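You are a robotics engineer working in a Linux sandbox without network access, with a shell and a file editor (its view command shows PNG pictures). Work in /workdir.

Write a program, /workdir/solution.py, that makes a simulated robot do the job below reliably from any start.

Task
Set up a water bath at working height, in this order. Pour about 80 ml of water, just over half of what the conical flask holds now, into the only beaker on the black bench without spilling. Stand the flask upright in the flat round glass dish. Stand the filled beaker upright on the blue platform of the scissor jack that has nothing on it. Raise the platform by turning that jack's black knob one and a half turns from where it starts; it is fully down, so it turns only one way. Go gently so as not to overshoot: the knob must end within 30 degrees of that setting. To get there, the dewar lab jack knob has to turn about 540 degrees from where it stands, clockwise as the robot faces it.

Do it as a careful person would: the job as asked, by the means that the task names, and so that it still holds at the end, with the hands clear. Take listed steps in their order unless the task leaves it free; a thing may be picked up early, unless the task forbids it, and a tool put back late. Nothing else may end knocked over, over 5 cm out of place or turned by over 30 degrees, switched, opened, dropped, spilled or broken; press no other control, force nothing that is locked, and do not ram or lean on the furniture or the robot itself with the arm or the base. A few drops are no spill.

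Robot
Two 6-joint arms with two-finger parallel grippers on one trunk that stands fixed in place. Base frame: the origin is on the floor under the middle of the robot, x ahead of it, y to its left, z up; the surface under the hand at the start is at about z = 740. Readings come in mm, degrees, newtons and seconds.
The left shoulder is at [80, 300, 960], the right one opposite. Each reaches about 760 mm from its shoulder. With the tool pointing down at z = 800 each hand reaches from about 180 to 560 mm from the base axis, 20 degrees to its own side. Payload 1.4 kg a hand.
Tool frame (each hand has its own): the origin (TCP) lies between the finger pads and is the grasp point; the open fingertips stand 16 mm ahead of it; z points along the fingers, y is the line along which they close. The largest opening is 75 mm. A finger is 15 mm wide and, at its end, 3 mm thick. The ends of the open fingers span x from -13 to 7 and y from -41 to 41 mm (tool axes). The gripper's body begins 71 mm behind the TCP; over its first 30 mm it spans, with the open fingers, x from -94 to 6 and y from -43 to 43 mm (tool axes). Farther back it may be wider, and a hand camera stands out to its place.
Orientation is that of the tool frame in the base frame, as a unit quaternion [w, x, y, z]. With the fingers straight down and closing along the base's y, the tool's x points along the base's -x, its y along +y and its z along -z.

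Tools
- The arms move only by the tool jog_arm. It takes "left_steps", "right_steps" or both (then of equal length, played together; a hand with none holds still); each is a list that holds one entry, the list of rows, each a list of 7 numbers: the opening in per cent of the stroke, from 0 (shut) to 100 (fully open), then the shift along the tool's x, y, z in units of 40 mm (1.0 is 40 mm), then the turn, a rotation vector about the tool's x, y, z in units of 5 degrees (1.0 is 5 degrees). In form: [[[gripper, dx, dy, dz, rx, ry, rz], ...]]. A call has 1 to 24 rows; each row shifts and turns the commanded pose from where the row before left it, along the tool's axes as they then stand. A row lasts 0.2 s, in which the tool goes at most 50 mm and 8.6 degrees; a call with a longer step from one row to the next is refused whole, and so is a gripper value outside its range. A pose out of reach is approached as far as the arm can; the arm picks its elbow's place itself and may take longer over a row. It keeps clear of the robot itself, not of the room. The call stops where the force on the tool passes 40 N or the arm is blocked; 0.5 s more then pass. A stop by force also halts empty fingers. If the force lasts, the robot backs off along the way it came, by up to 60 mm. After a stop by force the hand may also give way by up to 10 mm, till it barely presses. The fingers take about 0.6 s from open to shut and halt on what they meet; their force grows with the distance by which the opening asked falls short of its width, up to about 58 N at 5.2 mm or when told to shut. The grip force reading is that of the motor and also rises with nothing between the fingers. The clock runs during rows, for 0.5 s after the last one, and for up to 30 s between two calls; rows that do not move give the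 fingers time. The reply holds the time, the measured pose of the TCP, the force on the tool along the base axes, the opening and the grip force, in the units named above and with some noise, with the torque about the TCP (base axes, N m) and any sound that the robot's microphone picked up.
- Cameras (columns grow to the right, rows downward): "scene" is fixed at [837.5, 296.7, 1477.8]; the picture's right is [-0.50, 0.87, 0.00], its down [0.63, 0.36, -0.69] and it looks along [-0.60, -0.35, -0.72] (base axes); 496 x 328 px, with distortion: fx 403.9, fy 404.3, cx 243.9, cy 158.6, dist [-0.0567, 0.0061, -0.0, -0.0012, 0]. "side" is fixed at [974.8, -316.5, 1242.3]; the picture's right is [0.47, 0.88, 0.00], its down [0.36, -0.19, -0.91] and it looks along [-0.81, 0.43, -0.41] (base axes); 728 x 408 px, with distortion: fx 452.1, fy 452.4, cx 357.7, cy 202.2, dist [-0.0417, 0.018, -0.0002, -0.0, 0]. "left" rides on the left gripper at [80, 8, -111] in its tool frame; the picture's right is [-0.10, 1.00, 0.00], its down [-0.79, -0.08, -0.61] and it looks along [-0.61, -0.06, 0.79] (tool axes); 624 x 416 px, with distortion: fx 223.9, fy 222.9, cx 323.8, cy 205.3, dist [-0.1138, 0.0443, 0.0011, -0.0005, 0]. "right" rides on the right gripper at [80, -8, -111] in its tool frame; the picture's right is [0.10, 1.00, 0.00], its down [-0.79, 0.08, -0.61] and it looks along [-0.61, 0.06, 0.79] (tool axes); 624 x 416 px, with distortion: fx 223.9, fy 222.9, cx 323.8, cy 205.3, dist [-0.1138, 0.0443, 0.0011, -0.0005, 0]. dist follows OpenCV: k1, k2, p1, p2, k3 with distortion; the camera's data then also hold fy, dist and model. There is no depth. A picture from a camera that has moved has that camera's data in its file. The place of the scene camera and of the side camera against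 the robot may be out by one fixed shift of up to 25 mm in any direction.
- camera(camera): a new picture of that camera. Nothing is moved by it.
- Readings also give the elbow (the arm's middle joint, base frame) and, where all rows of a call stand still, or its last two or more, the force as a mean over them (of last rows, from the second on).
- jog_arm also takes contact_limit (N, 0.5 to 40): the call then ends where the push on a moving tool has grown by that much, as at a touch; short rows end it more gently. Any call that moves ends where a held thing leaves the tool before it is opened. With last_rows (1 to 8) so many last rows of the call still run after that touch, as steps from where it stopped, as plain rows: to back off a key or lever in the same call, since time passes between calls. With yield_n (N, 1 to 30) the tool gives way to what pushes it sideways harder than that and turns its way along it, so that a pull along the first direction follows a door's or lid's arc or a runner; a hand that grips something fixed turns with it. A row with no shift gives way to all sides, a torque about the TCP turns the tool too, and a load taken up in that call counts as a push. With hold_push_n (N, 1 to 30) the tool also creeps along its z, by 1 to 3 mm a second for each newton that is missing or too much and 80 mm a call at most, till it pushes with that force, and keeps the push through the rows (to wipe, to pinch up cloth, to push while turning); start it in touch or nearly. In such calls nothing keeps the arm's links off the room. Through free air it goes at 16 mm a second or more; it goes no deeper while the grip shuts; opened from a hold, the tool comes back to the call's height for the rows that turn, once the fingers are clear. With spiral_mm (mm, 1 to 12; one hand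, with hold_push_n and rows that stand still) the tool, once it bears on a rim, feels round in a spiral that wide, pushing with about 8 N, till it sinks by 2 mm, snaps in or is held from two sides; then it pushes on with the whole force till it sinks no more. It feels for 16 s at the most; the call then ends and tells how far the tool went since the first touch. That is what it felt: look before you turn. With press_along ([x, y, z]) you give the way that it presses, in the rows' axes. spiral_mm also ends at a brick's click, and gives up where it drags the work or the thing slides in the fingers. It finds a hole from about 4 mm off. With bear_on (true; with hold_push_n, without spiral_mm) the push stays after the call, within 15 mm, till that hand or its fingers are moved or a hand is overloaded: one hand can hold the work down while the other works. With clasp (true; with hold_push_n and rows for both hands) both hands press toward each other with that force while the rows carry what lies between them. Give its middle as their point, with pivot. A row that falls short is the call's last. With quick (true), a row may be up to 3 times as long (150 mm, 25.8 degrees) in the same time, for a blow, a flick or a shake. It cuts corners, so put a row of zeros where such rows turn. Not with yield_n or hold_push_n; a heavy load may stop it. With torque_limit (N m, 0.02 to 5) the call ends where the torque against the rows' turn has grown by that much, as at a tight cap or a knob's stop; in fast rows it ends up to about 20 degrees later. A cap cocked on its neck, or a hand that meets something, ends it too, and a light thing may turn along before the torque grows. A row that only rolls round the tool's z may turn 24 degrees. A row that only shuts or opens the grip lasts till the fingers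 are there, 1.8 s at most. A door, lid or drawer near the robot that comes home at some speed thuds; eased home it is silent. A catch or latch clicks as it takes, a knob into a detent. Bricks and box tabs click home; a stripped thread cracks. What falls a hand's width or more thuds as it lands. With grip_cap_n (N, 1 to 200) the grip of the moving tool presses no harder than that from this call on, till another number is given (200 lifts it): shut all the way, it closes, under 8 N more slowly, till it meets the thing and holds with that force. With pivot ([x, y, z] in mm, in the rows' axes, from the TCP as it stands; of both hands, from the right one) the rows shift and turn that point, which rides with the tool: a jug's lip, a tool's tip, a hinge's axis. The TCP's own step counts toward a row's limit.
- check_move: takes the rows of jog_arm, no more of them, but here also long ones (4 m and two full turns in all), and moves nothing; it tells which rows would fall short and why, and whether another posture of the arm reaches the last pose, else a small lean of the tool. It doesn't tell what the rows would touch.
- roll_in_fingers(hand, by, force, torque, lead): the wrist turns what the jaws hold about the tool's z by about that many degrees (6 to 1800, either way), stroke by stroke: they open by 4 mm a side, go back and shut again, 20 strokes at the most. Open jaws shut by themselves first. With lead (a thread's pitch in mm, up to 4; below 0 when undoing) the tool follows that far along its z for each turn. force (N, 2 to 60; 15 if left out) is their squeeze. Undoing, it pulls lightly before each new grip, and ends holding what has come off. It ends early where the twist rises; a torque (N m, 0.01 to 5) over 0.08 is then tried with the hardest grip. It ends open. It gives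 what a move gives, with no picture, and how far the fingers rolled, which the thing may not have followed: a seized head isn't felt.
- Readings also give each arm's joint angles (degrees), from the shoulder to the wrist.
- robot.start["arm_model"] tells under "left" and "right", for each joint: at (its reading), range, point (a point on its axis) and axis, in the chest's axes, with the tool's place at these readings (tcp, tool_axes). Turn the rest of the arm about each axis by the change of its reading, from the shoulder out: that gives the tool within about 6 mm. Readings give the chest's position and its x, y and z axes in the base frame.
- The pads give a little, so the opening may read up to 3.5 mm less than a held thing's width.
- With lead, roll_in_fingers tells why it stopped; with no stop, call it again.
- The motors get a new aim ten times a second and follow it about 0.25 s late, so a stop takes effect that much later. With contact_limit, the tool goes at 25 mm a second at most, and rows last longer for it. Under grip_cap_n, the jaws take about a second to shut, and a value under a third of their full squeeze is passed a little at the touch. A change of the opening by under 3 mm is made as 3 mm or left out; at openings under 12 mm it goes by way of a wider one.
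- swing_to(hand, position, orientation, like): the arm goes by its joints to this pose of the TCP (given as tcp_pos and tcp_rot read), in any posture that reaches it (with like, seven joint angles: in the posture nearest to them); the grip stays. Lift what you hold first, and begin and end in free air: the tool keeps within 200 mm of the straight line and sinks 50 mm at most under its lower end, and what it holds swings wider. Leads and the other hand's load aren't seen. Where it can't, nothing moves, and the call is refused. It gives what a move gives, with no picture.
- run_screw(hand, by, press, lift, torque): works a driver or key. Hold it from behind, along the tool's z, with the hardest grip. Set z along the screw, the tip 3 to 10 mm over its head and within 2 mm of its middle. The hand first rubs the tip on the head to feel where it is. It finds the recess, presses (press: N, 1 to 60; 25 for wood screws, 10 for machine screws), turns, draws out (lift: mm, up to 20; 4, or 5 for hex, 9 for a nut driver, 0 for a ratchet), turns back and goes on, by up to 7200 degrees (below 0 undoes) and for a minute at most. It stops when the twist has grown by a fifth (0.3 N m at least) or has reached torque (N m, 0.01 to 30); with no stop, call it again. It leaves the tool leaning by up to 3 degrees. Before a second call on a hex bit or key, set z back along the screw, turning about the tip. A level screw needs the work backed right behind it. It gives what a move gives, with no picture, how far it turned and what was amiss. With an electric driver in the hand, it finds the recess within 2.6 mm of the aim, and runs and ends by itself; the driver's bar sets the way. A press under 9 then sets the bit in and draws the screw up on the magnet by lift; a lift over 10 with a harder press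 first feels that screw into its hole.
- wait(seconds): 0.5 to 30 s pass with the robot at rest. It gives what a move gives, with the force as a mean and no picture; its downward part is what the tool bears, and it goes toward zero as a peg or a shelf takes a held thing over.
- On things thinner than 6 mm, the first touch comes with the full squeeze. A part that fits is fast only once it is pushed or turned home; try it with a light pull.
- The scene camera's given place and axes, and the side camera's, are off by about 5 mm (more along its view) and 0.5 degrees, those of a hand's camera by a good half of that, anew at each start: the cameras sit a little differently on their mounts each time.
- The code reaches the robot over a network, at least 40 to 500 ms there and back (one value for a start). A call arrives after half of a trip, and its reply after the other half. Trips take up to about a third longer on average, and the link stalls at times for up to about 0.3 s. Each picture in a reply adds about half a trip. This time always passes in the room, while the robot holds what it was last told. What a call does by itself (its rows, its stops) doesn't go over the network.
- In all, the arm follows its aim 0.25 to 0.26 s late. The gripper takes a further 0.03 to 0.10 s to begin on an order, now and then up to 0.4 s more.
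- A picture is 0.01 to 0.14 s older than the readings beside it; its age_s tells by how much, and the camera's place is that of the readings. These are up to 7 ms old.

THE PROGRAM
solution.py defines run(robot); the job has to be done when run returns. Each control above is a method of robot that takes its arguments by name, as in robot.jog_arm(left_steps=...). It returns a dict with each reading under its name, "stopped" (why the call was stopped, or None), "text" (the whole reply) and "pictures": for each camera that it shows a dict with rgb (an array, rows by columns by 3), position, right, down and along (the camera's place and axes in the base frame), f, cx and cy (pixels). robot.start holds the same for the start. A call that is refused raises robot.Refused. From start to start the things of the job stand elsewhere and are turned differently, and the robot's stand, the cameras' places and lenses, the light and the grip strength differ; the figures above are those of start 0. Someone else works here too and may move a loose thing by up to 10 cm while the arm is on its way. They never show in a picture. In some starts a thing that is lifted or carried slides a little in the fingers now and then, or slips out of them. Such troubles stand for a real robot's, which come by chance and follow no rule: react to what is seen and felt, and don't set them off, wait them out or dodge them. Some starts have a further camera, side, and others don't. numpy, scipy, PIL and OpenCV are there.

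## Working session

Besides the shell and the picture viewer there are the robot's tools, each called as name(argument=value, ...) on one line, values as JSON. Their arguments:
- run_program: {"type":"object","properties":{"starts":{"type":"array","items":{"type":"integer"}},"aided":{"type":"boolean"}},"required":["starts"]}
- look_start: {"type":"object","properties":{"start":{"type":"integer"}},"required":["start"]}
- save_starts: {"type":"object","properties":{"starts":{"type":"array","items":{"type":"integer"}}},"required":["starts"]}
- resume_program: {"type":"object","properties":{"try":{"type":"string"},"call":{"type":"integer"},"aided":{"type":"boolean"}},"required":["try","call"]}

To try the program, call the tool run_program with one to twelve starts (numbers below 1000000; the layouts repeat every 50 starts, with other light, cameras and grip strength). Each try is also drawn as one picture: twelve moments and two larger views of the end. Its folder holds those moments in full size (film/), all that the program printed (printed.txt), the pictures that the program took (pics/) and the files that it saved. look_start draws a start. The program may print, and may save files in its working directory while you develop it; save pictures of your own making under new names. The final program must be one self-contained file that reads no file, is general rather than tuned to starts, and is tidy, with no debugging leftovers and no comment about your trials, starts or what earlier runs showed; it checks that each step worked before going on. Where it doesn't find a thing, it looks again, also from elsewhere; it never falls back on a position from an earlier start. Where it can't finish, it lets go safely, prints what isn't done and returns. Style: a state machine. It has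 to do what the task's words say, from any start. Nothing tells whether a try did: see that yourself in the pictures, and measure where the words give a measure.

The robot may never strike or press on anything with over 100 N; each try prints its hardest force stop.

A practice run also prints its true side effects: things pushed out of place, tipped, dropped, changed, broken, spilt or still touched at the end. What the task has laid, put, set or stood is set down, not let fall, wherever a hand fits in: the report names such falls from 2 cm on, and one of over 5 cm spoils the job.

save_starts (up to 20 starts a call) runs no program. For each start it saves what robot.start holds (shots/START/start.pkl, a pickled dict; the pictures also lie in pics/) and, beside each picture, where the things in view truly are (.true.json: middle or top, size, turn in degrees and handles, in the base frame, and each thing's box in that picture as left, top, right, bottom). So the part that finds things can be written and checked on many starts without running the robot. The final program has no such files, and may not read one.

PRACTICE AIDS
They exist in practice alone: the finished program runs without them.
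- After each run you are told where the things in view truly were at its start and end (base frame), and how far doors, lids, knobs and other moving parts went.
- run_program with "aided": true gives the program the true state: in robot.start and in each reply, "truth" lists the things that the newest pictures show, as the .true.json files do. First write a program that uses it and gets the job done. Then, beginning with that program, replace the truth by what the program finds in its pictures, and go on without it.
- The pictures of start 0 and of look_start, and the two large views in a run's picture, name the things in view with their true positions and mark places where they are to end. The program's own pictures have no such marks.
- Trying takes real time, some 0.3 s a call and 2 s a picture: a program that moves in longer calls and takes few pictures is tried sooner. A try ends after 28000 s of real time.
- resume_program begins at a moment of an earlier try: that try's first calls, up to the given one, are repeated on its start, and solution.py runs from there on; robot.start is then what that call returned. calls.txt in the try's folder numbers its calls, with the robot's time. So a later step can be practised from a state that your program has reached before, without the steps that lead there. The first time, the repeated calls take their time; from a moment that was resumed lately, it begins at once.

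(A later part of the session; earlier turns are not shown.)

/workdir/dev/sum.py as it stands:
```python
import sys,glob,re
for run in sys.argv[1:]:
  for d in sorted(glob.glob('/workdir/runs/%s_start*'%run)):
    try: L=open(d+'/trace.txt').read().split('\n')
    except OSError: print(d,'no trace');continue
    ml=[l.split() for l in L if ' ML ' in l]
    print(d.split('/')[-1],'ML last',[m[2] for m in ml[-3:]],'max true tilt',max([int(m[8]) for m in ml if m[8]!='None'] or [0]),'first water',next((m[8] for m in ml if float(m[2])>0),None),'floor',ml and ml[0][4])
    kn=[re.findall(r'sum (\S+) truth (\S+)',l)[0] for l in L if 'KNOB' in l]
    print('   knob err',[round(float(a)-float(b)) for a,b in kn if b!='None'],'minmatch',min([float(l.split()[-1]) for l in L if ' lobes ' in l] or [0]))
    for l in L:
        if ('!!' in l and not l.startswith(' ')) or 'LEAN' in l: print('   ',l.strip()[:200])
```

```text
truly, at the start (base frame, mm): conical flask middle [627.0, -212.0, 812.0], turned 88.0 degrees; lab beaker middle [416.0, 193.0, 787.0], turned 73.0 degrees; petri dish middle [522.0, -310.0, 747.0], turned -172.0 degrees; dewar lab jack top top [580.0, 0.0, 796.0], turned -90.0 degrees; dewar lab jack knob middle [483.0, 0.0, 768.0], turned to -0.0 degrees (shut 0.0, open 5040.0); wiping cloth middle [457.0, 478.0, 741.0], its own corners [[334.0, 604.0, 741.0], [330.0, 365.0, 741.0], [571.0, 358.0, 741.0], [576.0, 597.0, 741.0]], 100% lying open; lid middle [640.0, 360.0, 829.0], turned -90.0 degrees; silica sand jar middle [640.0, 360.0, 786.0], turned -90.0 degrees; soapy water tray middle [628.0, -400.0, 761.0], turned -90.0 degrees; lid middle [640.0, 440.0, 829.0], turned -90.0 degrees; lab thermometer middle [360.0, -550.0, 745.0], turned -90.0 degrees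; silica gel jar middle [640.0, 440.0, 786.0], turned -90.0 degrees; marker pen middle [430.0, -600.0, 749.0], turned -90.0 degrees; dewar lab jack thrust collar middle [490.0, 0.0, 768.0], slid to -0.0 (shut -2.0, open 70.0); front organiser lid middle [747.0, 277.0, 896.0], turned to -0.0 degrees (shut 0.0, open 100.0); dewar lab jack lower inner arm middle [536.0, 0.0, 764.0], turned to -0.0 degrees (shut -2.0, open 62.0)
truly, at the end (base frame, mm): conical flask middle [521.0, -312.0, 824.0], turned 75.0 degrees; lab beaker middle [580.0, -3.0, 857.0], turned 100.0 degrees; petri dish middle [521.0, -312.0, 747.0], turned -174.0 degrees; dewar lab jack top top [579.0, 0.0, 809.0], turned -90.0 degrees; dewar lab jack knob middle [483.0, 0.0, 775.0], turned to 538.9 degrees (shut 0.0, open 5040.0); lid middle [640.0, 360.0, 829.0], turned -90.0 degrees; lid middle [640.0, 440.0, 829.0], turned -90.0 degrees; wiping cloth middle [457.0, 478.0, 741.0], its own corners [[334.0, 604.0, 741.0], [330.0, 365.0, 741.0], [571.0, 358.0, 741.0], [576.0, 597.0, 741.0]], 100% lying open; silica sand jar middle [640.0, 360.0, 786.0], turned -90.0 degrees; front organiser lid middle [747.0, 277.0, 896.0], turned to -0.0 degrees (shut 0.0, open 100.0); silica gel jar middle [640.0, 440.0, 786.0], turned -90.0 degrees; soapy water tray middle [628.0, -400.0, 761.0], turned -90.0 degrees; lab thermometer middle [360.0, -550.0, 745.0], turned -90.0 degrees; marker pen middle [430.0, -600.0, 749.0], turned -90.0 degrees; second organiser lid middle [804.0, 277.0, 896.0], turned to -0.0 degrees (shut 0.0, open 100.0); slit foam collar middle [815.0, -386.0, 907.0]
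truly, parts that move: dewar lab jack knob turns from 0 (shut) to 5040 (open) degrees: -0 at the start, -0 to 538.9 on the way, 538.9 at the end; dewar lab jack thrust collar slides from -2 (shut) to 70 (open) mm: -0 at the start, -0 to 6.8 on the way, 6.8 at the end; front organiser lid turns from 0 (shut) to 100 (open) degrees: -0 at the start, -0 to -0 on the way, -0 at the end; dewar lab jack lower inner arm turns from -2 (shut) to 62 (open) degrees: -0 at the start, -0 to 2.4 on the way, 2.4 at the end; dewar lab jack upper inner arm turns from -2 (shut) to 62 (open) degrees: -0 at the start, -0 to 4.8 on the way, 4.8 at the end; dewar lab jack platform slides from 0 (shut) to 126 (open) mm: -0 at the start, -0 to 13.5 on the way, 13.5 at the end; dewar lab jack upper outer arm turns from -2 (shut) to 62 (open) degrees: -0 at the start, -0 to 4.8 on the way, 4.8 at the end; dewar lab jack lower outer arm turns from -2 (shut) to 62 (open) degrees: -0 at the start, -0 to 4.8 on the way, 4.8 at the end

start 160: the program ran to its end; ended at 626 s after 417 calls; force stops 0; side effects: none; picture: runs/046_start160/film.png
truly, at the start (base frame, mm): conical flask middle [530.0, -182.0, 812.0], turned 4.0 degrees; lab beaker middle [350.0, 230.0, 787.0], turned 177.0 degrees; petri dish middle [421.0, -315.0, 747.0], turned -117.0 degrees; dewar lab jack top top [530.0, 0.0, 796.0], turned -90.0 degrees; dewar lab jack knob middle [433.0, 0.0, 768.0], turned to -0.0 degrees (shut 0.0, open 5040.0); lid middle [590.0, 360.0, 829.0], turned -90.0 degrees; silica sand jar middle [590.0, 360.0, 786.0], turned -90.0 degrees; wiping cloth middle [407.0, 478.0, 741.0], its own corners [[284.0, 604.0, 741.0], [280.0, 365.0, 741.0], [521.0, 358.0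, 741.0], [526.0, 597.0, 741.0]], 100% lying open; soapy water tray middle [578.0, -400.0, 761.0], turned -90.0 degrees; lid middle [590.0, 440.0, 829.0], turned -90.0 degrees; silica gel jar middle [590.0, 440.0, 786.0], turned -90.0 degrees; lab thermometer middle [310.0, -550.0, 745.0], turned -90.0 degrees; front organiser lid middle [697.0, 277.0, 896.0], turned to -0.0 degrees (shut 0.0, open 100.0); dewar lab jack thrust collar middle [440.0, 0.0, 768.0], slid to -0.0 (shut -2.0, open 70.0); marker pen middle [380.0, -600.0, 749.0], turned -90.0 degrees; dewar lab jack lower inner arm middle [486.0, 0.0, 764.0], turned to -0.0 degrees (shut -2.0, open 62.0)
truly, at the end (base frame, mm): conical flask middle [423.0, -318.0, 824.0], turned -13.0 degrees; lab beaker middle [532.0, -1.0, 857.0], turned -151.0 degrees; petri dish middle [423.0, -318.0, 747.0], turned -118.0 degrees; dewar lab jack top top [530.0, 0.0, 809.0], turned -90.0 degrees; dewar lab jack knob middle [434.0, 0.0, 775.0], turned to 538.2 degrees (shut 0.0, open 5040.0); lid middle [590.0, 360.0, 829.0], turned -90.0 degrees; lid middle [590.0, 440.0, 829.0], turned -90.0 degrees; front organiser lid middle [697.0, 277.0, 896.0], turned to -0.0 degrees (shut 0.0, open 100.0); silica sand jar middle [590.0, 360.0, 786.0], turned -90.0 degrees; soapy water tray middle [578.0, -400.0, 761.0], turned -90.0 degrees; silica gel jar middle [590.0, 440.0, 786.0], turned -90.0 degrees; wiping cloth middle [407.0, 478.0, 741.0], its own corners [[284.0, 604.0, 741.0], [280.0, 365.0, 741.0], [521.0, 358.0, 741.0], [526.0, 597.0, 741.0]], 100% lying open; slit foam collar middle [765.0, -386.0, 907.0]; foam pad middle [762.0, -384.0, 882.0]; second organiser lid middle [754.0, 277.0, 896.0], turned to -0.0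 degrees (shut 0.0, open 100.0); lab thermometer middle [310.0, -550.0, 745.0], turned -90.0 degrees
truly, parts that move: dewar lab jack knob turns from 0 (shut) to 5040 (open) degrees: -0 at the start, -0 to 538.2 on the way, 538.2 at the end; front organiser lid turns from 0 (shut) to 100 (open) degrees: -0 at the start, -0 to -0 on the way, -0 at the end; dewar lab jack thrust collar slides from -2 (shut) to 70 (open) mm: -0 at the start, -0 to 6.8 on the way, 6.8 at the end; dewar lab jack lower inner arm turns from -2 (shut) to 62 (open) degrees: -0 at the start, -0 to 2.4 on the way, 2.4 at the end; second organiser lid turns from 0 (shut) to 100 (open) degrees: -0 at the start, -0 to -0 on the way, -0 at the end; dewar lab jack platform slides from 0 (shut) to 126 (open) mm: -0 at the start, -0 to 13.5 on the way, 13.5 at the end; dewar lab jack upper outer arm turns from -2 (shut) to 62 (open) degrees: -0 at the start, -0 to 4.8 on the way, 4.8 at the end; dewar lab jack lower outer arm turns from -2 (shut) to 62 (open) degrees: -0 at the start, -0 to 4.8 on the way, 4.8 at the end

start 161: the program ran to its end; ended at 1005 s after 575 calls; force stops 0; side effects: none; picture: runs/046_start161/film.png
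truly, at the start (base frame, mm): conical flask middle [535.0, -201.0, 812.0], turned 41.0 degrees; lab beaker middle [408.0, 217.0, 787.0], turned 102.0 degrees; petri dish middle [374.0, -307.0, 747.0], turned 119.0 degrees; dewar lab jack top top [480.0, 0.0, 796.0], turned -90.0 degrees; dewar lab jack knob middle [383.0, 0.0, 768.0], turned to -0.0 degrees (shut 0.0, open 5040.0); lid middle [540.0, 360.0, 829.0], turned -90.0 degrees; silica sand jar middle [540.0, 360.0, 786.0], turned -90.0 degrees; lid middle [540.0, 440.0, 829.0], turned -90.0 degrees; soapy water tray middle [528.0, -400.0, 761.0], turned -90.0 degrees; silica gel jar middle [540.0, 440.0, 786.0], turned -90.0 degrees; wiping cloth middle [357.0, 478.0, 741.0], its own corners [[234.0, 604.0, 741.0], [230.0, 365.0, 741.0], [471.0, 358.0, 741.0], [476.0, 597.0, 741.0]], 100% lying open; front organiser lid middle [647.0, 277.0, 896.0], turned to -0.0 degrees (shut 0.0, open 100.0); second organiser lid middle [704.0, 277.0, 896.0], turned to -0.0 degrees (shut 0.0, open 100.0); ultrasonic cleaner start key middle [704.0, -293.0, 815.0], slid to -0.0 (shut 0.0, open 2.0); dewar lab jack thrust collar middle [390.0, 0.0, 768.0], slid to -0.0 (shut -2.0, open 70.0); dewar lab jack upper inner arm middle [448.0, 0.0, 779.0], turned to -0.0 degrees (shut -2.0, open 62.0)
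truly, at the end (base frame, mm): conical flask middle [376.0, -310.0, 824.0], turned 42.0 degrees; lab beaker middle [476.0, -4.0, 857.0], turned 109.0 degrees; petri dish middle [376.0, -310.0, 747.0], turned 114.0 degrees; dewar lab jack top top [474.0, 1.0, 809.0], turned -90.0 degrees; dewar lab jack knob middle [378.0, 1.0, 775.0], turned to 538.9 degrees (shut 0.0, open 5040.0); lid middle [540.0, 360.0, 829.0], turned -90.0 degrees; lid middle [540.0, 440.0, 829.0], turned -90.0 degrees; front organiser lid middle [647.0, 277.0, 896.0], turned to -0.0 degrees (shut 0.0, open 100.0); silica sand jar middle [540.0, 360.0, 786.0], turned -90.0 degrees; silica gel jar middle [540.0, 440.0, 786.0], turned -90.0 degrees; slit foam collar middle [715.0, -386.0, 907.0]; soapy water tray middle [528.0, -400.0, 761.0], turned -90.0 degrees; second organiser lid middle [704.0, 277.0, 896.0], turned to -0.0 degrees (shut 0.0, open 100.0); foam pad middle [712.0, -384.0, 882.0]; ultrasonic cleaner lid middle [712.0, -396.0, 867.0], turned to -0.0 degrees (shut 0.0, open 100.0); wiping cloth middle [357.0, 478.0, 741.0], its own corners [[234.0, 604.0, 741.0], [230.0, 365.0, 741.0], [471.0, 358.0, 741.0], [476.0, 597.0, 741.0]], 100% lying open
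truly, parts that move: dewar lab jack knob turns from 0 (shut) to 5040 (open) degrees: -0 at the start, -0 to 538.9 on the way, 538.9 at the end; front organiser lid turns from 0 (shut) to 100 (open) degrees: -0 at the start, -0 to -0 on the way, -0 at the end; second organiser lid turns from 0 (shut) to 100 (open) degrees: -0 at the start, -0 to -0 on the way, -0 at the end; ultrasonic cleaner start key slides from 0 (shut) to 2 (open) mm: -0 at the start, -0 to -0 on the way, -0 at the end; dewar lab jack thrust collar slides from -2 (shut) to 70 (open) mm: -0 at the start, -0 to 6.8 on the way, 6.8 at the end; dewar lab jack upper inner arm turns from -2 (shut) to 62 (open) degrees: -0 at the start, -0 to 4.8 on the way, 4.8 at the end; dewar lab jack platform slides from 0 (shut) to 126 (open) mm: -0 at the start, -0 to 13.5 on the way, 13.5 at the end; dewar lab jack lower inner arm turns from -2 (shut) to 62 (open) degrees: -0 at the start, -0 to 2.4 on the way, 2.4 at the end
Trouble: the right arm was stopped: stopped in row 14 (right hand): the held thing left the tool; the commanded pose is now the measured one
Trouble: the flask does not sit in the dish

start 162: the program ran to its end; ended at 761 s after 461 calls; force stops 0; side effects: none; picture: runs/046_start162/film.png
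truly, at the start (base frame, mm): conical flask middle [566.0, -171.0, 812.0], turned -86.0 degrees; lab beaker middle [342.0, 174.0, 787.0], turned -22.0 degrees; petri dish middle [452.0, -189.0, 747.0], turned 89.0 degrees; dewar lab jack top top [530.0, 0.0, 796.0], turned -90.0 degrees; dewar lab jack knob middle [433.0, 0.0, 768.0], turned to -0.0 degrees (shut 0.0, open 5040.0); lid middle [590.0, 360.0, 829.0], turned -90.0 degrees; silica sand jar middle [590.0, 360.0, 786.0], turned -90.0 degrees; wiping cloth middle [407.0, 478.0, 741.0], its own corners [[284.0, 604.0, 741.0], [280.0, 365.0, 741.0], [521.0, 358.0, 741.0], [526.0, 597.0, 741.0]], 100% lying open; soapy water tray middle [578.0, -400.0, 761.0], turned -90.0 degrees; lid middle [590.0, 440.0, 829.0], turned -90.0 degrees; silica gel jar middle [590.0, 440.0, 786.0], turned -90.0 degrees; front organiser lid middle [697.0, 277.0, 896.0], turned to -0.0 degrees (shut 0.0, open 100.0); lab thermometer middle [310.0, -550.0, 745.0], turned -90.0 degrees; dewar lab jack thrust collar middle [440.0, 0.0, 768.0], slid to -0.0 (shut -2.0, open 70.0); marker pen middle [380.0, -600.0, 749.0], turned -90.0 degrees; dewar lab jack lower inner arm middle [486.0, 0.0, 764.0], turned to -0.0 degrees (shut -2.0, open 62.0)
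truly, at the end (base frame, mm): conical flask middle [454.0, -189.0, 824.0], turned -91.0 degrees; lab beaker middle [531.0, -4.0, 857.0], turned 9.0 degrees; petri dish middle [454.0, -189.0, 747.0], turned 86.0 degrees; dewar lab jack top top [530.0, 0.0, 809.0], turned -90.0 degrees; dewar lab jack knob middle [434.0, 0.0, 775.0], turned to 538.2 degrees (shut 0.0, open 5040.0); lid middle [590.0, 360.0, 829.0], turned -90.0 degrees; lid middle [590.0, 440.0, 829.0], turned -90.0 degrees; front organiser lid middle [697.0, 277.0, 896.0], turned to -0.0 degrees (shut 0.0, open 100.0); silica sand jar middle [590.0, 360.0, 786.0], turned -90.0 degrees; silica gel jar middle [590.0, 440.0, 786.0], turned -90.0 degrees; wiping cloth middle [407.0, 478.0, 741.0], its own corners [[284.0, 604.0, 741.0], [280.0, 365.0, 741.0], [521.0, 358.0, 741.0], [526.0, 597.0, 741.0]], 100% lying open; soapy water tray middle [578.0, -400.0, 761.0], turned -90.0 degrees; slit foam collar middle [765.0, -386.0, 907.0]; second organiser lid middle [754.0, 277.0, 896.0], turned to -0.0 degrees (shut 0.0, open 100.0); foam pad middle [762.0, -384.0, 882.0]; lab thermometer middle [310.0, -550.0, 745.0], turned -90.0 degrees
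truly, parts that move: dewar lab jack knob turns from 0 (shut) to 5040 (open) degrees: -0 at the start, -0 to 538.2 on the way, 538.2 at the end; front organiser lid turns from 0 (shut) to 100 (open) degrees: -0 at the start, -0 to -0 on the way, -0 at the end; dewar lab jack thrust collar slides from -2 (shut) to 70 (open) mm: -0 at the start, -0 to 6.8 on the way, 6.8 at the end; dewar lab jack lower inner arm turns from -2 (shut) to 62 (open) degrees: -0 at the start, -0 to 2.4 on the way, 2.4 at the end; second organiser lid turns from 0 (shut) to 100 (open) degrees: -0 at the start, -0 to -0 on the way, -0 at the end; dewar lab jack platform slides from 0 (shut) to 126 (open) mm: -0 at the start, -0 to 13.5 on the way, 13.5 at the end; dewar lab jack upper outer arm turns from -2 (shut) to 62 (open) degrees: -0 at the start, -0 to 4.8 on the way, 4.8 at the end; dewar lab jack lower outer arm turns from -2 (shut) to 62 (open) degrees: -0 at the start, -0 to 4.8 on the way, 4.8 at the end
Trouble: the flask has slid in the fingers

start 163: the program ran to its end; ended at 829 s after 560 calls; force stops 0; side effects: none; picture: runs/046_start163/film.png
truly, at the start (base frame, mm): conical flask middle [586.0, -129.0, 812.0], turned 77.0 degrees; lab beaker middle [493.0, 279.0, 787.0], turned -26.0 degrees; petri dish middle [455.0, -320.0, 747.0], turned -112.0 degrees; dewar lab jack top top [580.0, 50.0, 796.0], turned -90.0 degrees; dewar lab jack knob middle [483.0, 50.0, 768.0], turned to -0.0 degrees (shut 0.0, open 5040.0); lab thermometer middle [360.0, -500.0, 745.0], turned -90.0 degrees; soapy water tray middle [628.0, -350.0, 761.0], turned -90.0 degrees; lid middle [640.0, 410.0, 829.0], turned -90.0 degrees; wiping cloth middle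 [457.0, 528.0, 741.0], its own corners [[334.0, 654.0, 741.0], [330.0, 415.0, 741.0], [571.0, 408.0, 741.0], [576.0, 647.0, 741.0]], 100% lying open; marker pen middle [430.0, -550.0, 749.0], turned -90.0 degrees; silica sand jar middle [640.0, 410.0, 786.0], turned -90.0 degrees; dewar lab jack thrust collar middle [490.0, 50.0, 768.0], slid to -0.0 (shut -2.0, open 70.0); dewar lab jack lower inner arm middle [536.0, 50.0, 764.0], turned to -0.0 degrees (shut -2.0, open 62.0); dewar lab jack upper inner arm middle [548.0, 50.0, 779.0], turned to -0.0 degrees (shut -2.0, open 62.0); lid middle [640.0, 490.0, 829.0], turned -90.0 degrees; dewar lab jack platform middle [580.0, 50.0, 793.0], slid to -0.0 (shut 0.0, open 126.0)
truly, at the end (base frame, mm): conical flask middle [457.0, -320.0, 824.0], turned 41.0 degrees; lab beaker middle [576.0, 49.0, 857.0], turned -46.0 degrees; petri dish middle [459.0, -320.0, 747.0], turned -112.0 degrees; dewar lab jack top top [579.0, 50.0, 809.0], turned -90.0 degrees; dewar lab jack knob middle [483.0, 50.0, 775.0], turned to 537.7 degrees (shut 0.0, open 5040.0); lid middle [640.0, 410.0, 829.0], turned -90.0 degrees; lid middle [640.0, 490.0, 829.0], turned -90.0 degrees; lab thermometer middle [360.0, -500.0, 745.0], turned -90.0 degrees; front organiser lid middle [747.0, 327.0, 896.0], turned to -0.0 degrees (shut 0.0, open 100.0); silica sand jar middle [640.0, 410.0, 786.0], turned -90.0 degrees; marker pen middle [430.0, -550.0, 749.0], turned -90.0 degrees; soapy water tray middle [628.0, -350.0, 761.0], turned -90.0 degrees; wiping cloth middle [457.0, 528.0, 741.0], its own corners [[334.0, 654.0, 741.0], [330.0, 415.0, 741.0], [571.0, 408.0, 741.0], [576.0, 647.0, 741.0]], 100% lying open; silica gel jar middle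 [640.0, 490.0, 786.0], turned -90.0 degrees; second organiser lid middle [804.0, 327.0, 896.0], turned to -0.0 degrees (shut 0.0, open 100.0); slit foam collar middle [815.0, -336.0, 907.0]
truly, parts that move: dewar lab jack knob turns from 0 (shut) to 5040 (open) degrees: -0 at the start, -0 to 537.7 on the way, 537.7 at the end; dewar lab jack thrust collar slides from -2 (shut) to 70 (open) mm: -0 at the start, -0 to 6.8 on the way, 6.8 at the end; dewar lab jack lower inner arm turns from -2 (shut) to 62 (open) degrees: -0 at the start, -0 to 2.4 on the way, 2.4 at the end; dewar lab jack upper inner arm turns from -2 (shut) to 62 (open) degrees: -0 at the start, -0 to 4.8 on the way, 4.8 at the end; dewar lab jack platform slides from 0 (shut) to 126 (open) mm: -0 at the start, -0 to 13.4 on the way, 13.4 at the end; dewar lab jack upper outer arm turns from -2 (shut) to 62 (open) degrees: -0 at the start, -0 to 4.8 on the way, 4.8 at the end; dewar lab jack lower outer arm turns from -2 (shut) to 62 (open) degrees: -0 at the start, -0 to 4.8 on the way, 4.8 at the end; front organiser lid turns from 0 (shut) to 100 (open) degrees: -0 at the start, -0 to -0 on the way, -0 at the end
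Trouble: the right arm was stopped: stopped in row 6 (right hand): the held thing left the tool; the commanded pose is now the measured one
Trouble: the flask has slid in the fingers

start 164: the program ran to its end; ended at 1060 s after 662 calls; force stops 0; side effects: beaker a tipped; spilled 27 ml or g; spilled 45 ml, which were soaked up; beaker a was dropped, not set down; something was spilt; picture: runs/046_start164/film.png
truly, at the start (base frame, mm): conical flask middle [611.0, -181.0, 812.0], turned 119.0 degrees; lab beaker middle [377.0, 164.0, 787.0], turned -134.0 degrees; petri dish middle [421.0, -295.0, 747.0], turned -109.0 degrees; dewar lab jack top top [580.0, 0.0, 796.0], turned -90.0 degrees; dewar lab jack knob middle [483.0, 0.0, 768.0], turned to -0.0 degrees (shut 0.0, open 5040.0); wiping cloth middle [457.0, 478.0, 741.0], its own corners [[334.0, 604.0, 741.0], [330.0, 365.0, 741.0], [571.0, 358.0, 741.0], [576.0, 597.0, 741.0]], 100% lying open; lid middle [640.0, 360.0, 829.0], turned -90.0 degrees; silica sand jar middle [640.0, 360.0, 786.0], turned -90.0 degrees; soapy water tray middle [628.0, -400.0, 761.0], turned -90.0 degrees; lab thermometer middle [360.0, -550.0, 745.0], turned -90.0 degrees; silica gel jar middle [640.0, 440.0, 786.0], turned -90.0 degrees; marker pen middle [430.0, -600.0, 749.0], turned -90.0 degrees; dewar lab jack thrust collar middle [490.0, 0.0, 768.0], slid to -0.0 (shut -2.0, open 70.0); front organiser lid middle [747.0, 277.0, 896.0], turned to -0.0 degrees (shut 0.0, open 100.0); dewar lab jack lower inner arm middle [536.0, 0.0, 764.0], turned to -0.0 degrees (shut -2.0, open 62.0); dewar lab jack upper inner arm middle [548.0, 0.0, 779.0], turned to -0.0 degrees (shut -2.0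, open 62.0)
truly, at the end (base frame, mm): conical flask middle [424.0, -295.0, 824.0], turned 105.0 degrees; lab beaker middle [377.0, 254.0, 773.0], turned -172.0 degrees; petri dish middle [424.0, -296.0, 747.0], turned -111.0 degrees; dewar lab jack top top [580.0, 0.0, 796.0], turned -90.0 degrees; dewar lab jack knob middle [483.0, 0.0, 768.0], turned to -0.0 degrees (shut 0.0, open 5040.0); lid middle [640.0, 360.0, 829.0], turned -90.0 degrees; lid middle [640.0, 440.0, 829.0], turned -90.0 degrees; wiping cloth middle [457.0, 478.0, 741.0], its own corners [[334.0, 604.0, 741.0], [330.0, 365.0, 741.0], [571.0, 358.0, 741.0], [576.0, 597.0, 741.0]], 100% lying open; silica sand jar middle [640.0, 360.0, 786.0], turned -90.0 degrees; front organiser lid middle [747.0, 277.0, 896.0], turned to -0.0 degrees (shut 0.0, open 100.0); silica gel jar middle [640.0, 440.0, 786.0], turned -90.0 degrees; soapy water tray middle [628.0, -400.0, 761.0], turned -90.0 degrees; lab thermometer middle [360.0, -550.0, 745.0], turned -90.0 degrees; marker pen middle [430.0, -600.0, 749.0], turned -90.0 degrees; second organiser lid middle [804.0, 277.0, 896.0], turned to -0.0 degrees (shut 0.0, open 100.0); slit foam collar middle [815.0, -386.0, 907.0]
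truly, parts that move: dewar lab jack knob turns from 0 (shut) to 5040 (open) degrees: -0 at the start, -0 to -0 on the way, -0 at the end; dewar lab jack thrust collar slides from -2 (shut) to 70 (open) mm: -0 at the start, -0 to -0 on the way, -0 at the end; front organiser lid turns from 0 (shut) to 100 (open) degrees: -0 at the start, -0 to -0 on the way, -0 at the end; dewar lab jack lower inner arm turns from -2 (shut) to 62 (open) degrees: -0 at the start, -0 to -0 on the way, -0 at the end; dewar lab jack upper inner arm turns from -2 (shut) to 62 (open) degrees: -0 at the start, -0 to -0 on the way, -0 at the end; dewar lab jack platform slides from 0 (shut) to 126 (open) mm: -0 at the start, -0 to -0 on the way, -0 at the end; dewar lab jack upper outer arm turns from -2 (shut) to 62 (open) degrees: -0 at the start, -0 to -0 on the way, -0 at the end; dewar lab jack lower outer arm turns from -2 (shut) to 62 (open) degrees: -0 at the start, -0 to -0 on the way, -0 at the end
Trouble: the left arm was stopped: stopped in row 8 (left hand): the held thing left the tool; the commanded pose is now the measured one
Trouble: not found: the beaker
Trouble: not found: the beaker
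Trouble: not found: the beaker
Trouble: not found: the beaker
Trouble: not found: the beaker
Trouble: not found: the beaker
Trouble: not found: the beaker
Trouble: not found: the beaker
Trouble: not found: the beaker
Not done: standing the beaker on the jack
Not done: turning the knob

start 165: the program ran to its end; ended at 792 s after 452 calls; force stops 0; side effects: none; picture: runs/046_start165/film.png
truly, at the start (base frame, mm): conical flask middle [408.0, -220.0, 812.0], turned -138.0 degrees; lab beaker middle [610.0, 271.0, 787.0], turned 134.0 degrees; petri dish middle [293.0, -148.0, 747.0], turned -29.0 degrees; dewar lab jack top top [587.0, -21.0, 796.0], turned -135.0 degrees; dewar lab jack knob middle [518.0, 47.0, 768.0], turned to -0.0 degrees (shut 0.0, open 5040.0); soapy water tray middle [338.0, -338.0, 761.0], turned -135.0 degrees; foam pad middle [480.0, -457.0, 882.0]; ultrasonic cleaner start key middle [538.0, -386.0, 815.0], slid to -0.0 (shut 0.0, open 2.0); slit foam collar middle [480.0, -461.0, 907.0]; ultrasonic cleaner lid middle [471.0, -465.0, 867.0], turned to -0.0 degrees (shut 0.0, open 100.0); ultrasonic cleaner middle [479.0, -470.0, 802.0], turned -136.0 degrees; spare lead plug middle [584.0, -383.0, 748.0], turned -135.0 degrees; method sheet middle [664.0, -304.0, 740.0], its own corners [[639.0, -149.0, 740.0], [509.0, -276.0, 740.0], [688.0, -460.0, 740.0], [818.0, -333.0, 740.0]], 100% lying open; dewar lab jack thrust collar middle [524.0, 42.0, 768.0], slid to -0.0 (shut -2.0, open 70.0); measuring jug middle [205.0, -559.0, 812.0], turned -115.0 degrees; steel ferrule middle [709.0, -359.0, 744.0], turned -135.0 degrees
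truly, at the end (base frame, mm): conical flask middle [293.0, -153.0, 824.0], turned -129.0 degrees; lab beaker middle [592.0, -23.0, 858.0], turned 105.0 degrees; petri dish middle [294.0, -153.0, 747.0], turned -32.0 degrees; dewar lab jack top top [586.0, -21.0, 811.0], turned -135.0 degrees; dewar lab jack knob middle [519.0, 47.0, 775.0], turned to 590.2 degrees (shut 0.0, open 5040.0); slit foam collar middle [480.0, -461.0, 907.0]; foam pad middle [480.0, -457.0, 882.0]; ultrasonic cleaner lid middle [471.0, -465.0, 867.0], turned to -0.0 degrees (shut 0.0, open 100.0); ultrasonic cleaner start key middle [538.0, -386.0, 815.0], slid to -0.0 (shut 0.0, open 2.0); ultrasonic cleaner middle [479.0, -470.0, 802.0], turned -136.0 degrees; soapy water tray middle [338.0, -338.0, 761.0], turned -135.0 degrees; lower rod holder bolt middle [627.0, -628.0, 1075.0], turned to 0.0 degrees (shut 0.0, open 360.0); lower rod holder middle [601.0, -654.0, 1078.0], slid to 0.0 (shut 0.0, open 170.0); spare lead plug middle [584.0, -383.0, 748.0], turned -135.0 degrees; measuring jug middle [205.0, -559.0, 812.0], turned -115.0 degrees; method sheet middle [664.0, -304.0, 740.0], its own corners [[639.0, -149.0, 740.0], [509.0, -276.0, 740.0], [688.0, -460.0, 740.0], [818.0, -333.0, 740.0]], 100% lying open
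truly, parts that move: dewar lab jack knob turns from 0 (shut) to 5040 (open) degrees: -0 at the start, -0 to 590.2 on the way, 590.2 at the end; ultrasonic cleaner start key slides from 0 (shut) to 2 (open) mm: -0 at the start, -0 to -0 on the way, -0 at the end; ultrasonic cleaner lid turns from 0 (shut) to 100 (open) degrees: -0 at the start, -0 to -0 on the way, -0 at the end; dewar lab jack thrust collar slides from -2 (shut) to 70 (open) mm: -0 at the start, -0 to 7.4 on the way, 7.4 at the end; dewar lab jack platform slides from 0 (shut) to 126 (open) mm: -0 at the start, -0 to 14.8 on the way, 14.8 at the end; dewar lab jack upper inner arm turns from -2 (shut) to 62 (open) degrees: -0 at the start, -0 to 5.3 on the way, 5.3 at the end; dewar lab jack upper outer arm turns from -2 (shut) to 62 (open) degrees: -0 at the start, -0 to 5.3 on the way, 5.3 at the end; dewar lab jack lower inner arm turns from -2 (shut) to 62 (open) degrees: -0 at the start, -0 to 2.7 on the way, 2.7 at the end

start 166: the program ran to its end; ended at 769 s after 499 calls; force stops 0; side effects: none; picture: runs/046_start166/film.png
truly, at the start (base frame, mm): conical flask middle [645.0, -257.0, 812.0], turned 83.0 degrees; lab beaker middle [485.0, 166.0, 787.0], turned 25.0 degrees; petri dish middle [432.0, -437.0, 747.0], turned -78.0 degrees; dewar lab jack top top [580.0, -50.0, 796.0], turned -90.0 degrees; dewar lab jack knob middle [483.0, -50.0, 768.0], turned to -0.0 degrees (shut 0.0, open 5040.0); wiping cloth middle [457.0, 428.0, 741.0], its own corners [[334.0, 554.0, 741.0], [330.0, 315.0, 741.0], [571.0, 308.0, 741.0], [576.0, 547.0, 741.0]], 100% lying open; lid middle [640.0, 310.0, 829.0], turned -90.0 degrees; lid middle [640.0, 390.0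, 829.0], turned -90.0 degrees; silica sand jar middle [640.0, 310.0, 786.0], turned -90.0 degrees; silica gel jar middle [640.0, 390.0, 786.0], turned -90.0 degrees; dewar lab jack thrust collar middle [490.0, -50.0, 768.0], slid to -0.0 (shut -2.0, open 70.0); soapy water tray middle [628.0, -450.0, 761.0], turned -90.0 degrees; dewar lab jack lower inner arm middle [536.0, -50.0, 764.0], turned to -0.0 degrees (shut -2.0, open 62.0); dewar lab jack upper inner arm middle [548.0, -50.0, 779.0], turned to -0.0 degrees (shut -2.0, open 62.0); dewar lab jack platform middle [580.0, -50.0, 793.0], slid to -0.0 (shut 0.0, open 126.0); lab thermometer middle [360.0, -600.0, 745.0], turned -90.0 degrees
truly, at the end (base frame, mm): conical flask middle [430.0, -439.0, 824.0], turned 57.0 degrees; lab beaker middle [577.0, -50.0, 857.0], turned 8.0 degrees; petri dish middle [430.0, -439.0, 747.0], turned -80.0 degrees; dewar lab jack top top [578.0, -50.0, 809.0], turned -90.0 degrees; dewar lab jack knob middle [482.0, -50.0, 775.0], turned to 538.9 degrees (shut 0.0, open 5040.0); lid middle [640.0, 390.0, 829.0], turned -90.0 degrees; lid middle [640.0, 310.0, 829.0], turned -90.0 degrees; wiping cloth middle [457.0, 428.0, 741.0], its own corners [[334.0, 554.0, 741.0], [330.0, 315.0, 741.0], [571.0, 308.0, 741.0], [576.0, 547.0, 741.0]], 100% lying open; silica sand jar middle [640.0, 310.0, 786.0], turned -90.0 degrees; front organiser lid middle [747.0, 227.0, 896.0], turned to -0.0 degrees (shut 0.0, open 100.0); soapy water tray middle [628.0, -450.0, 761.0], turned -90.0 degrees; lab thermometer middle [360.0, -600.0, 745.0], turned -90.0 degrees; dewar lab jack thrust collar middle [489.0, -50.0, 775.0], slid to 6.8 (shut -2.0, open 70.0); dewar lab jack platform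 middle [578.0, -50.0, 807.0], slid to 13.5 (shut 0.0, open 126.0); second organiser lid middle [804.0, 227.0, 896.0], turned to -0.0 degrees (shut 0.0, open 100.0); dewar lab jack upper inner arm middle [547.0, -50.0, 791.0], turned to 4.8 degrees (shut -2.0, open 62.0)
truly, parts that move: dewar lab jack knob turns from 0 (shut) to 5040 (open) degrees: -0 at the start, -0 to 538.9 on the way, 538.9 at the end; dewar lab jack thrust collar slides from -2 (shut) to 70 (open) mm: -0 at the start, -0 to 6.8 on the way, 6.8 at the end; dewar lab jack lower inner arm turns from -2 (shut) to 62 (open) degrees: -0 at the start, -0 to 2.4 on the way, 2.4 at the end; dewar lab jack upper inner arm turns from -2 (shut) to 62 (open) degrees: -0 at the start, -0 to 4.8 on the way, 4.8 at the end; dewar lab jack platform slides from 0 (shut) to 126 (open) mm: -0 at the start, -0 to 13.5 on the way, 13.5 at the end; front organiser lid turns from 0 (shut) to 100 (open) degrees: -0 at the start, -0 to -0 on the way, -0 at the end; dewar lab jack upper outer arm turns from -2 (shut) to 62 (open) degrees: -0 at the start, -0 to 4.8 on the way, 4.8 at the end; dewar lab jack lower outer arm turns from -2 (shut) to 62 (open) degrees: -0 at the start, -0 to 4.8 on the way, 4.8 at the end
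Trouble: the flask does not sit in the dish

start 167: the program ran to its end; ended at 676 s after 416 calls; force stops 0; side effects: none; picture: runs/046_start167/film.png
truly, at the start (base frame, mm): conical flask middle [562.0, -192.0, 812.0], turned -72.0 degrees; lab beaker middle [322.0, 186.0, 787.0], turned -136.0 degrees; petri dish middle [335.0, -267.0, 747.0], turned -9.0 degrees; dewar lab jack top top [530.0, 0.0, 796.0], turned -90.0 degrees; dewar lab jack knob middle [433.0, 0.0, 768.0], turned to -0.0 degrees (shut 0.0, open 5040.0); lid middle [590.0, 360.0, 829.0], turned -90.0 degrees; silica sand jar middle [590.0, 360.0, 786.0], turned -90.0 degrees; wiping cloth middle [407.0, 478.0, 741.0], its own corners [[284.0, 604.0, 741.0], [280.0, 365.0, 741.0], [521.0, 358.0, 741.0], [526.0, 597.0, 741.0]], 100% lying open; soapy water tray middle [578.0, -400.0, 761.0], turned -90.0 degrees; lid middle [590.0, 440.0, 829.0], turned -90.0 degrees; silica gel jar middle [590.0, 440.0, 786.0], turned -90.0 degrees; front organiser lid middle [697.0, 277.0, 896.0], turned to -0.0 degrees (shut 0.0, open 100.0); lab thermometer middle [310.0, -550.0, 745.0], turned -90.0 degrees; dewar lab jack thrust collar middle [440.0, 0.0, 768.0], slid to -0.0 (shut -2.0, open 70.0); marker pen middle [380.0, -600.0, 749.0], turned -90.0 degrees; dewar lab jack lower inner arm middle [486.0, 0.0, 764.0], turned to -0.0 degrees (shut -2.0, open 62.0)
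truly, at the end (base frame, mm): conical flask middle [340.0, -268.0, 824.0], turned -98.0 degrees; lab beaker middle [534.0, -1.0, 857.0], turned -95.0 degrees; petri dish middle [340.0, -268.0, 747.0], turned -8.0 degrees; dewar lab jack top top [531.0, 0.0, 809.0], turned -90.0 degrees; dewar lab jack knob middle [435.0, 0.0, 775.0], turned to 539.9 degrees (shut 0.0, open 5040.0); lid middle [590.0, 360.0, 829.0], turned -90.0 degrees; lid middle [590.0, 440.0, 829.0], turned -90.0 degrees; front organiser lid middle [697.0, 277.0, 896.0], turned to -0.0 degrees (shut 0.0, open 100.0); silica gel jar middle [590.0, 440.0, 786.0], turned -90.0 degrees; wiping cloth middle [407.0, 478.0, 741.0], its own corners [[284.0, 604.0, 741.0], [280.0, 365.0, 741.0], [521.0, 358.0, 741.0], [526.0, 597.0, 741.0]], 100% lying open; soapy water tray middle [578.0, -400.0, 761.0], turned -90.0 degrees; slit foam collar middle [765.0, -386.0, 907.0]; second organiser lid middle [754.0, 277.0, 896.0], turned to -0.0 degrees (shut 0.0, open 100.0); foam pad middle [762.0, -384.0, 882.0]; lab thermometer middle [310.0, -550.0, 745.0], turned -90.0 degrees; ultrasonic cleaner lid middle [762.0, -396.0, 867.0], turned to -0.0 degrees (shut 0.0, open 100.0)
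truly, parts that move: dewar lab jack knob turns from 0 (shut) to 5040 (open) degrees: -0 at the start, -0 to 539.9 on the way, 539.9 at the end; front organiser lid turns from 0 (shut) to 100 (open) degrees: -0 at the start, -0 to -0 on the way, -0 at the end; dewar lab jack thrust collar slides from -2 (shut) to 70 (open) mm: -0 at the start, -0 to 6.8 on the way, 6.8 at the end; dewar lab jack lower inner arm turns from -2 (shut) to 62 (open) degrees: -0 at the start, -0 to 2.4 on the way, 2.4 at the end; second organiser lid turns from 0 (shut) to 100 (open) degrees: -0 at the start, -0 to -0 on the way, -0 at the end; dewar lab jack platform slides from 0 (shut) to 126 (open) mm: -0 at the start, -0 to 13.5 on the way, 13.5 at the end; dewar lab jack upper outer arm turns from -2 (shut) to 62 (open) degrees: -0 at the start, -0 to 4.8 on the way, 4.8 at the end; dewar lab jack lower outer arm turns from -2 (shut) to 62 (open) degrees: -0 at the start, -0 to 4.8 on the way, 4.8 at the end
```

```bash
cd /workdir
python3 dev/sum.py 046 | cut -c1-200; grep -n -B14 -A6 "left the tool" runs/046_start164/trace.txt | cut -c1-200 | head -36; grep -E "KNOB|lobes|plan_strokes" runs/046_start165/trace.txt | cut -c1-120
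```

```text
046_start156 ML last ['77.5', '77.5', '77.5'] max true tilt 90 first water 84 floor 4.25
   knob err [0, -1, -2, -1, 0, -2, -1, -2, -2, 0, -1, -1, 0, -1, -1, -1, -1] minmatch 0.67
    96 pour !! Trouble('the right arm was stopped: stopped in row 7 (right hand): the held thing left the tool; the commanded pose is now the measured one')
    387 LEAN m 1.08 [ 355.72 -180.4   751.5 ] [-1.  0.  0.] true 2
046_start157 ML last ['80.1', '80.1', '80.1'] max true tilt 90 first water 84 floor 3.50
   knob err [0, 0, 0, 0, 1, -1, 0, 0, 0, 0, 0, 1, 0, 0, 0, -1, 0, 0] minmatch 0.68
    296 LEAN m 1.09 [ 397.99 -445.96  751.5 ] [2. 5. 0.] true 2
    296 check_flask !! Trouble('the flask does not sit in the dish')
    407 LEAN m 1.06 [ 408.49 -448.77  751.5 ] [1. 2. 0.] true 0
046_start158 ML last ['75.8', '74.9', '75.8'] max true tilt 89 first water 84 floor 3.00
   knob err [0, 2, 1, 1, 2, 2, 1, 1, 2, 1, 2, 3, 0, 0, 1, 1, 1, 2] minmatch 0.67
    396 LEAN m 1.12 [ 379.37 -315.97  751.5 ] [-1. -1.  0.] true 3
046_start159 ML last ['81.0', '81.0', '80.1'] max true tilt 90 first water 83 floor 3.00
   knob err [0, 1, 0, 0, 1, 0, 1, 0, 0, 0, 0, 0, 1, 0, 2, 1, 0, -1] minmatch 0.74
    344 LEAN m 1.14 [ 522.99 -307.23  751.5 ] [0. 1. 0.] true 0
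046_start160 ML last ['82.7', '81.9', '81.9'] max true tilt 90 first water 84 floor 4.50
   knob err [0, 0, 0, 1, 1, 0, 1, 0, 1, 0, 0, 1, 0, 0, 1, -1, 1, 0] minmatch 0.72
    312 LEAN m 1.13 [ 419.93 -324.19  751.5 ] [0. 1. 0.] true 1
046_start161 ML last ['85.4', '85.4', '85.4'] max true tilt 90 first water 84 floor 3.50
   knob err [0, -1, 0, 0, -1, 0, 0, -1, 0, 0, 0, -1, 0, -1, 0, 0, -1] minmatch 0.63
    262 stand_flask !! Trouble('the right arm was stopped: stopped in row 14 (right hand): the held thing left the tool; the commanded pose is now the measured one')
    373 LEAN m 1.13 [ 353.53 -320.82  751.5 ] [-1.  9.  0.] true 7
    373 check_flask !! Trouble('the flask does not sit in the dish')
    487 LEAN m 1.14 [ 365.54 -321.98  751.5 ] [-1.  2.  0.] true 0
046_start162 ML last ['81.9', '81.9', '81.9'] max true tilt 89 first water 83 floor 3.00
   knob err [0, 1, 1, 0, 1, 1, 1, 0, 1, 1, 0, 1, 0, 0, 1, 1, 0] minmatch 0.7
    240 stand_flask !! Trouble('the flask has slid in the fingers')
    359 LEAN m 1.12 [ 454.4  -194.98  751.5 ] [0. 1. 0.] true 0
046_start163 ML last ['79.3', '78.4', '77.5'] max true tilt 90 first water 83 floor 4.25
   knob err [0, 0, -1, 1, 0, 0, 0, 1, 0, 0, -1, 2, 0, 0, 0, 0, 1, 1] minmatch 0.7
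    310 stand_flask !! Trouble('the right arm was stopped: stopped in row 6 (right hand): the held thing left the tool; the commanded pose is now the measured one')
    375 stand_flask !! Trouble('the flask has slid in the fingers')
    502 LEAN m 1.05 [ 458.76 -321.24  751.5 ] [-1. -2.  0.] true 4
046_start164 ML last ['75.8', '75.8', '75.8'] max true tilt 89 first water 84 floor 3.25
   knob err [] minmatch 0
    305 LEAN m 1.16 [ 416.08 -296.87  751.5 ] [-1.  3.  0.] true 1
    335 stand_beaker !! Trouble('the left arm was stopped: stopped in row 8 (left hand): the held thing left the tool; the commanded pose is now the measured one')
    400 recover !! Trouble('not found: the beaker')
    462 recover !! Trouble('not found: the beaker')
    524 recover !! Trouble('not found: the beaker')
    656 stand_beaker !! Trouble('not found: the beaker')
    726 recover !! Trouble('not found: the beaker')
    797 recover !! Trouble('not found: the beaker')
    876 recover !! Trouble('not found: the beaker')
    962 recover !! Trouble('not found: the beaker')
    1055 recover !! Trouble('not found: the beaker')
046_start165 ML last ['78.4', '78.4', '78.4'] max true tilt 89 first water 83 floor 4.00
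   knob err [0, -39, -51, -50, -52, -51, -52, -51, -53, -53, -51, -52, -53, -50, -52, -51, -52, -52, -52, -52] minmatch 0.49
    401 LEAN m 1.10 [ 285.96 -153.94  751.5 ] [ 0. -1.  0.] true 2
046_start166 ML last ['87.1', '87.1', '87.1'] max true tilt 90 first water 84 floor 3.50
   knob err [0, 0, -2, 0, 0, -1, 0, 0, 0, 1, 0, 0, 0, 0, 0, 0, 0, 0] minmatch 0.69
    314 LEAN m 1.14 [ 453.31 -437.38  751.5 ] [ -3. -11.   0.] true 13
    314 check_flask !! Trouble('the flask does not sit in the dish')
    436 LEAN m 1.10 [ 445.23 -438.82  751.5 ] [-1.  0.  0.] true 1
046_start167 ML last ['78.4', '77.5', '77.5'] max true tilt 89 first water 84 floor 3.25
   knob err [0, 1, 1, 0, 1, 0, 0, 0, 1, 1, 0, 0, 0, 0, 1, 0, 0] minmatch 0.67
    300 LEAN m 1.10 [ 345.85 -272.73  751.5 ] [ 0. -1.  0.] true 2
69-    259 spot ['dish'] -> None 
70-    266 touch_down ['right'] -> 755.1928690610865 
71-    298 let_go ['right'] -> None [('conical', [424.0, -295.0, 824.0], 1), ('lab bea', [377.0, 164.0, 787.0], 0), ('petri d', [424.0, -296.0, 747.0], 0)]
72-  298 seat_flask ['right'] -> None 
73-298 stand_flask [] -> check_flask 
74-305 LEAN m 1.16 [ 416.08 -296.87  751.5 ] [-1.  3.  0.] true 1
75-308 check_flask [] -> step_done 
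76-    312 spot ['beaker'] -> [364.88 164.33 740.  ] 
77-  312 locate ['beaker', 'left'] -> [364.88 164.33 740.  ] 
78-      317 spot ['beaker'] -> [361.88 164.83 740.  ] 
79-    332 FIT beaker foot shift [5.2 1.  0.1] ddip 6.0 m 0.84 true tilt 0
80-    332 FIT beaker foot shift [-17.2  -1.  -30.9] ddip -12.0 m 0.14 true tilt 0
81-    332 check_grip ['left'] ->  [(68.0, np.float64(40.9))]
82-  332 take ['left', 'beaker', 35] -> None [(68.0, np.float64(40.9))]
83:      335 carry !! Trouble('the left arm was stopped: stopped in row 8 (left hand): the held thing left the tool; the commanded pose is now the measured one')
84:    335 lower !! Trouble('the left arm was stopped: stopped in row 8 (left hand): the held thing left the tool; the commanded pose is now the measured one')
85:  335 stand !! Trouble('the left arm was stopped: stopped in row 8 (left hand): the held thing left the tool; the commanded pose is now the measured one')
86:335 stand_beaker !! Trouble('the left arm was stopped: stopped in row 8 (left hand): the held thing left the tool; the commanded pose is now the measured one')
87-  342 free_hand ['left'] -> None 
88-  344 free_hand ['right'] -> None 
89-  400 survey !! Trouble('not found: the beaker')
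90-400 recover !! Trouble('not found: the beaker')
91-  405 free_hand ['left'] -> None 
92-  406 free_hand ['right'] -> None 
  467 plan_strokes [] -> ('left', -1, np.float64(-3.75), np.float64(-38.75)) 
  474 lobes 15 m 0.58
  474 read_knob [] -> None KNOB sum 0.0 truth -0.0
  493 lobes 8 m 0.49
  493 read_knob [] -> None KNOB sum -7.0 truth 31.9
  509 lobes 28 m 0.52
  509 read_knob [] -> None KNOB sum 13.0 truth 64.1
  525 lobes 9 m 0.53
  525 read_knob [] -> None KNOB sum 45.4 truth 95.2
  541 lobes 38 m 0.49
  541 read_knob [] -> None KNOB sum 74.4 truth 126.4
  557 lobes 19 m 0.57
  557 read_knob [] -> None KNOB sum 106.9 truth 157.9
  573 lobes 49 m 0.50
  573 read_knob [] -> None KNOB sum 136.9 truth 189.3
  590 lobes 31 m 0.51
  590 read_knob [] -> None KNOB sum 170.3 truth 221.1
  606 lobes 9 m 0.52
  606 read_knob [] -> None KNOB sum 199.7 truth 252.7
  622 lobes 42 m 0.53
  622 read_knob [] -> None KNOB sum 232.7 truth 285.4
  638 lobes 25 m 0.51
  638 read_knob [] -> None KNOB sum 267.1 truth 317.8
  655 lobes 5 m 0.54
  655 read_knob [] -> None KNOB sum 298.6 truth 350.7
  671 lobes 38 m 0.55
  671 read_knob [] -> None KNOB sum 331.6 truth 384.2
  687 lobes 22 m 0.55
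  687 read_knob [] -> None KNOB sum 367.0 truth 417.3
  703 lobes 2 m 0.53
  703 read_knob [] -> None KNOB sum 398.4 truth 450.8
  719 lobes 30 m 0.57
  719 read_knob [] -> None KNOB sum 426.4 truth 477.0
  735 lobes 4 m 0.55
  735 read_knob [] -> None KNOB sum 451.9 truth 503.8
  750 lobes 31 m 0.55
  750 read_knob [] -> None KNOB sum 478.9 truth 531.4
  766 lobes 9 m 0.55
  766 read_knob [] -> None KNOB sum 508.3 truth 560.1
  782 lobes 39 m 0.54
  782 read_knob [] -> None KNOB sum 538.3 truth 590.2
```

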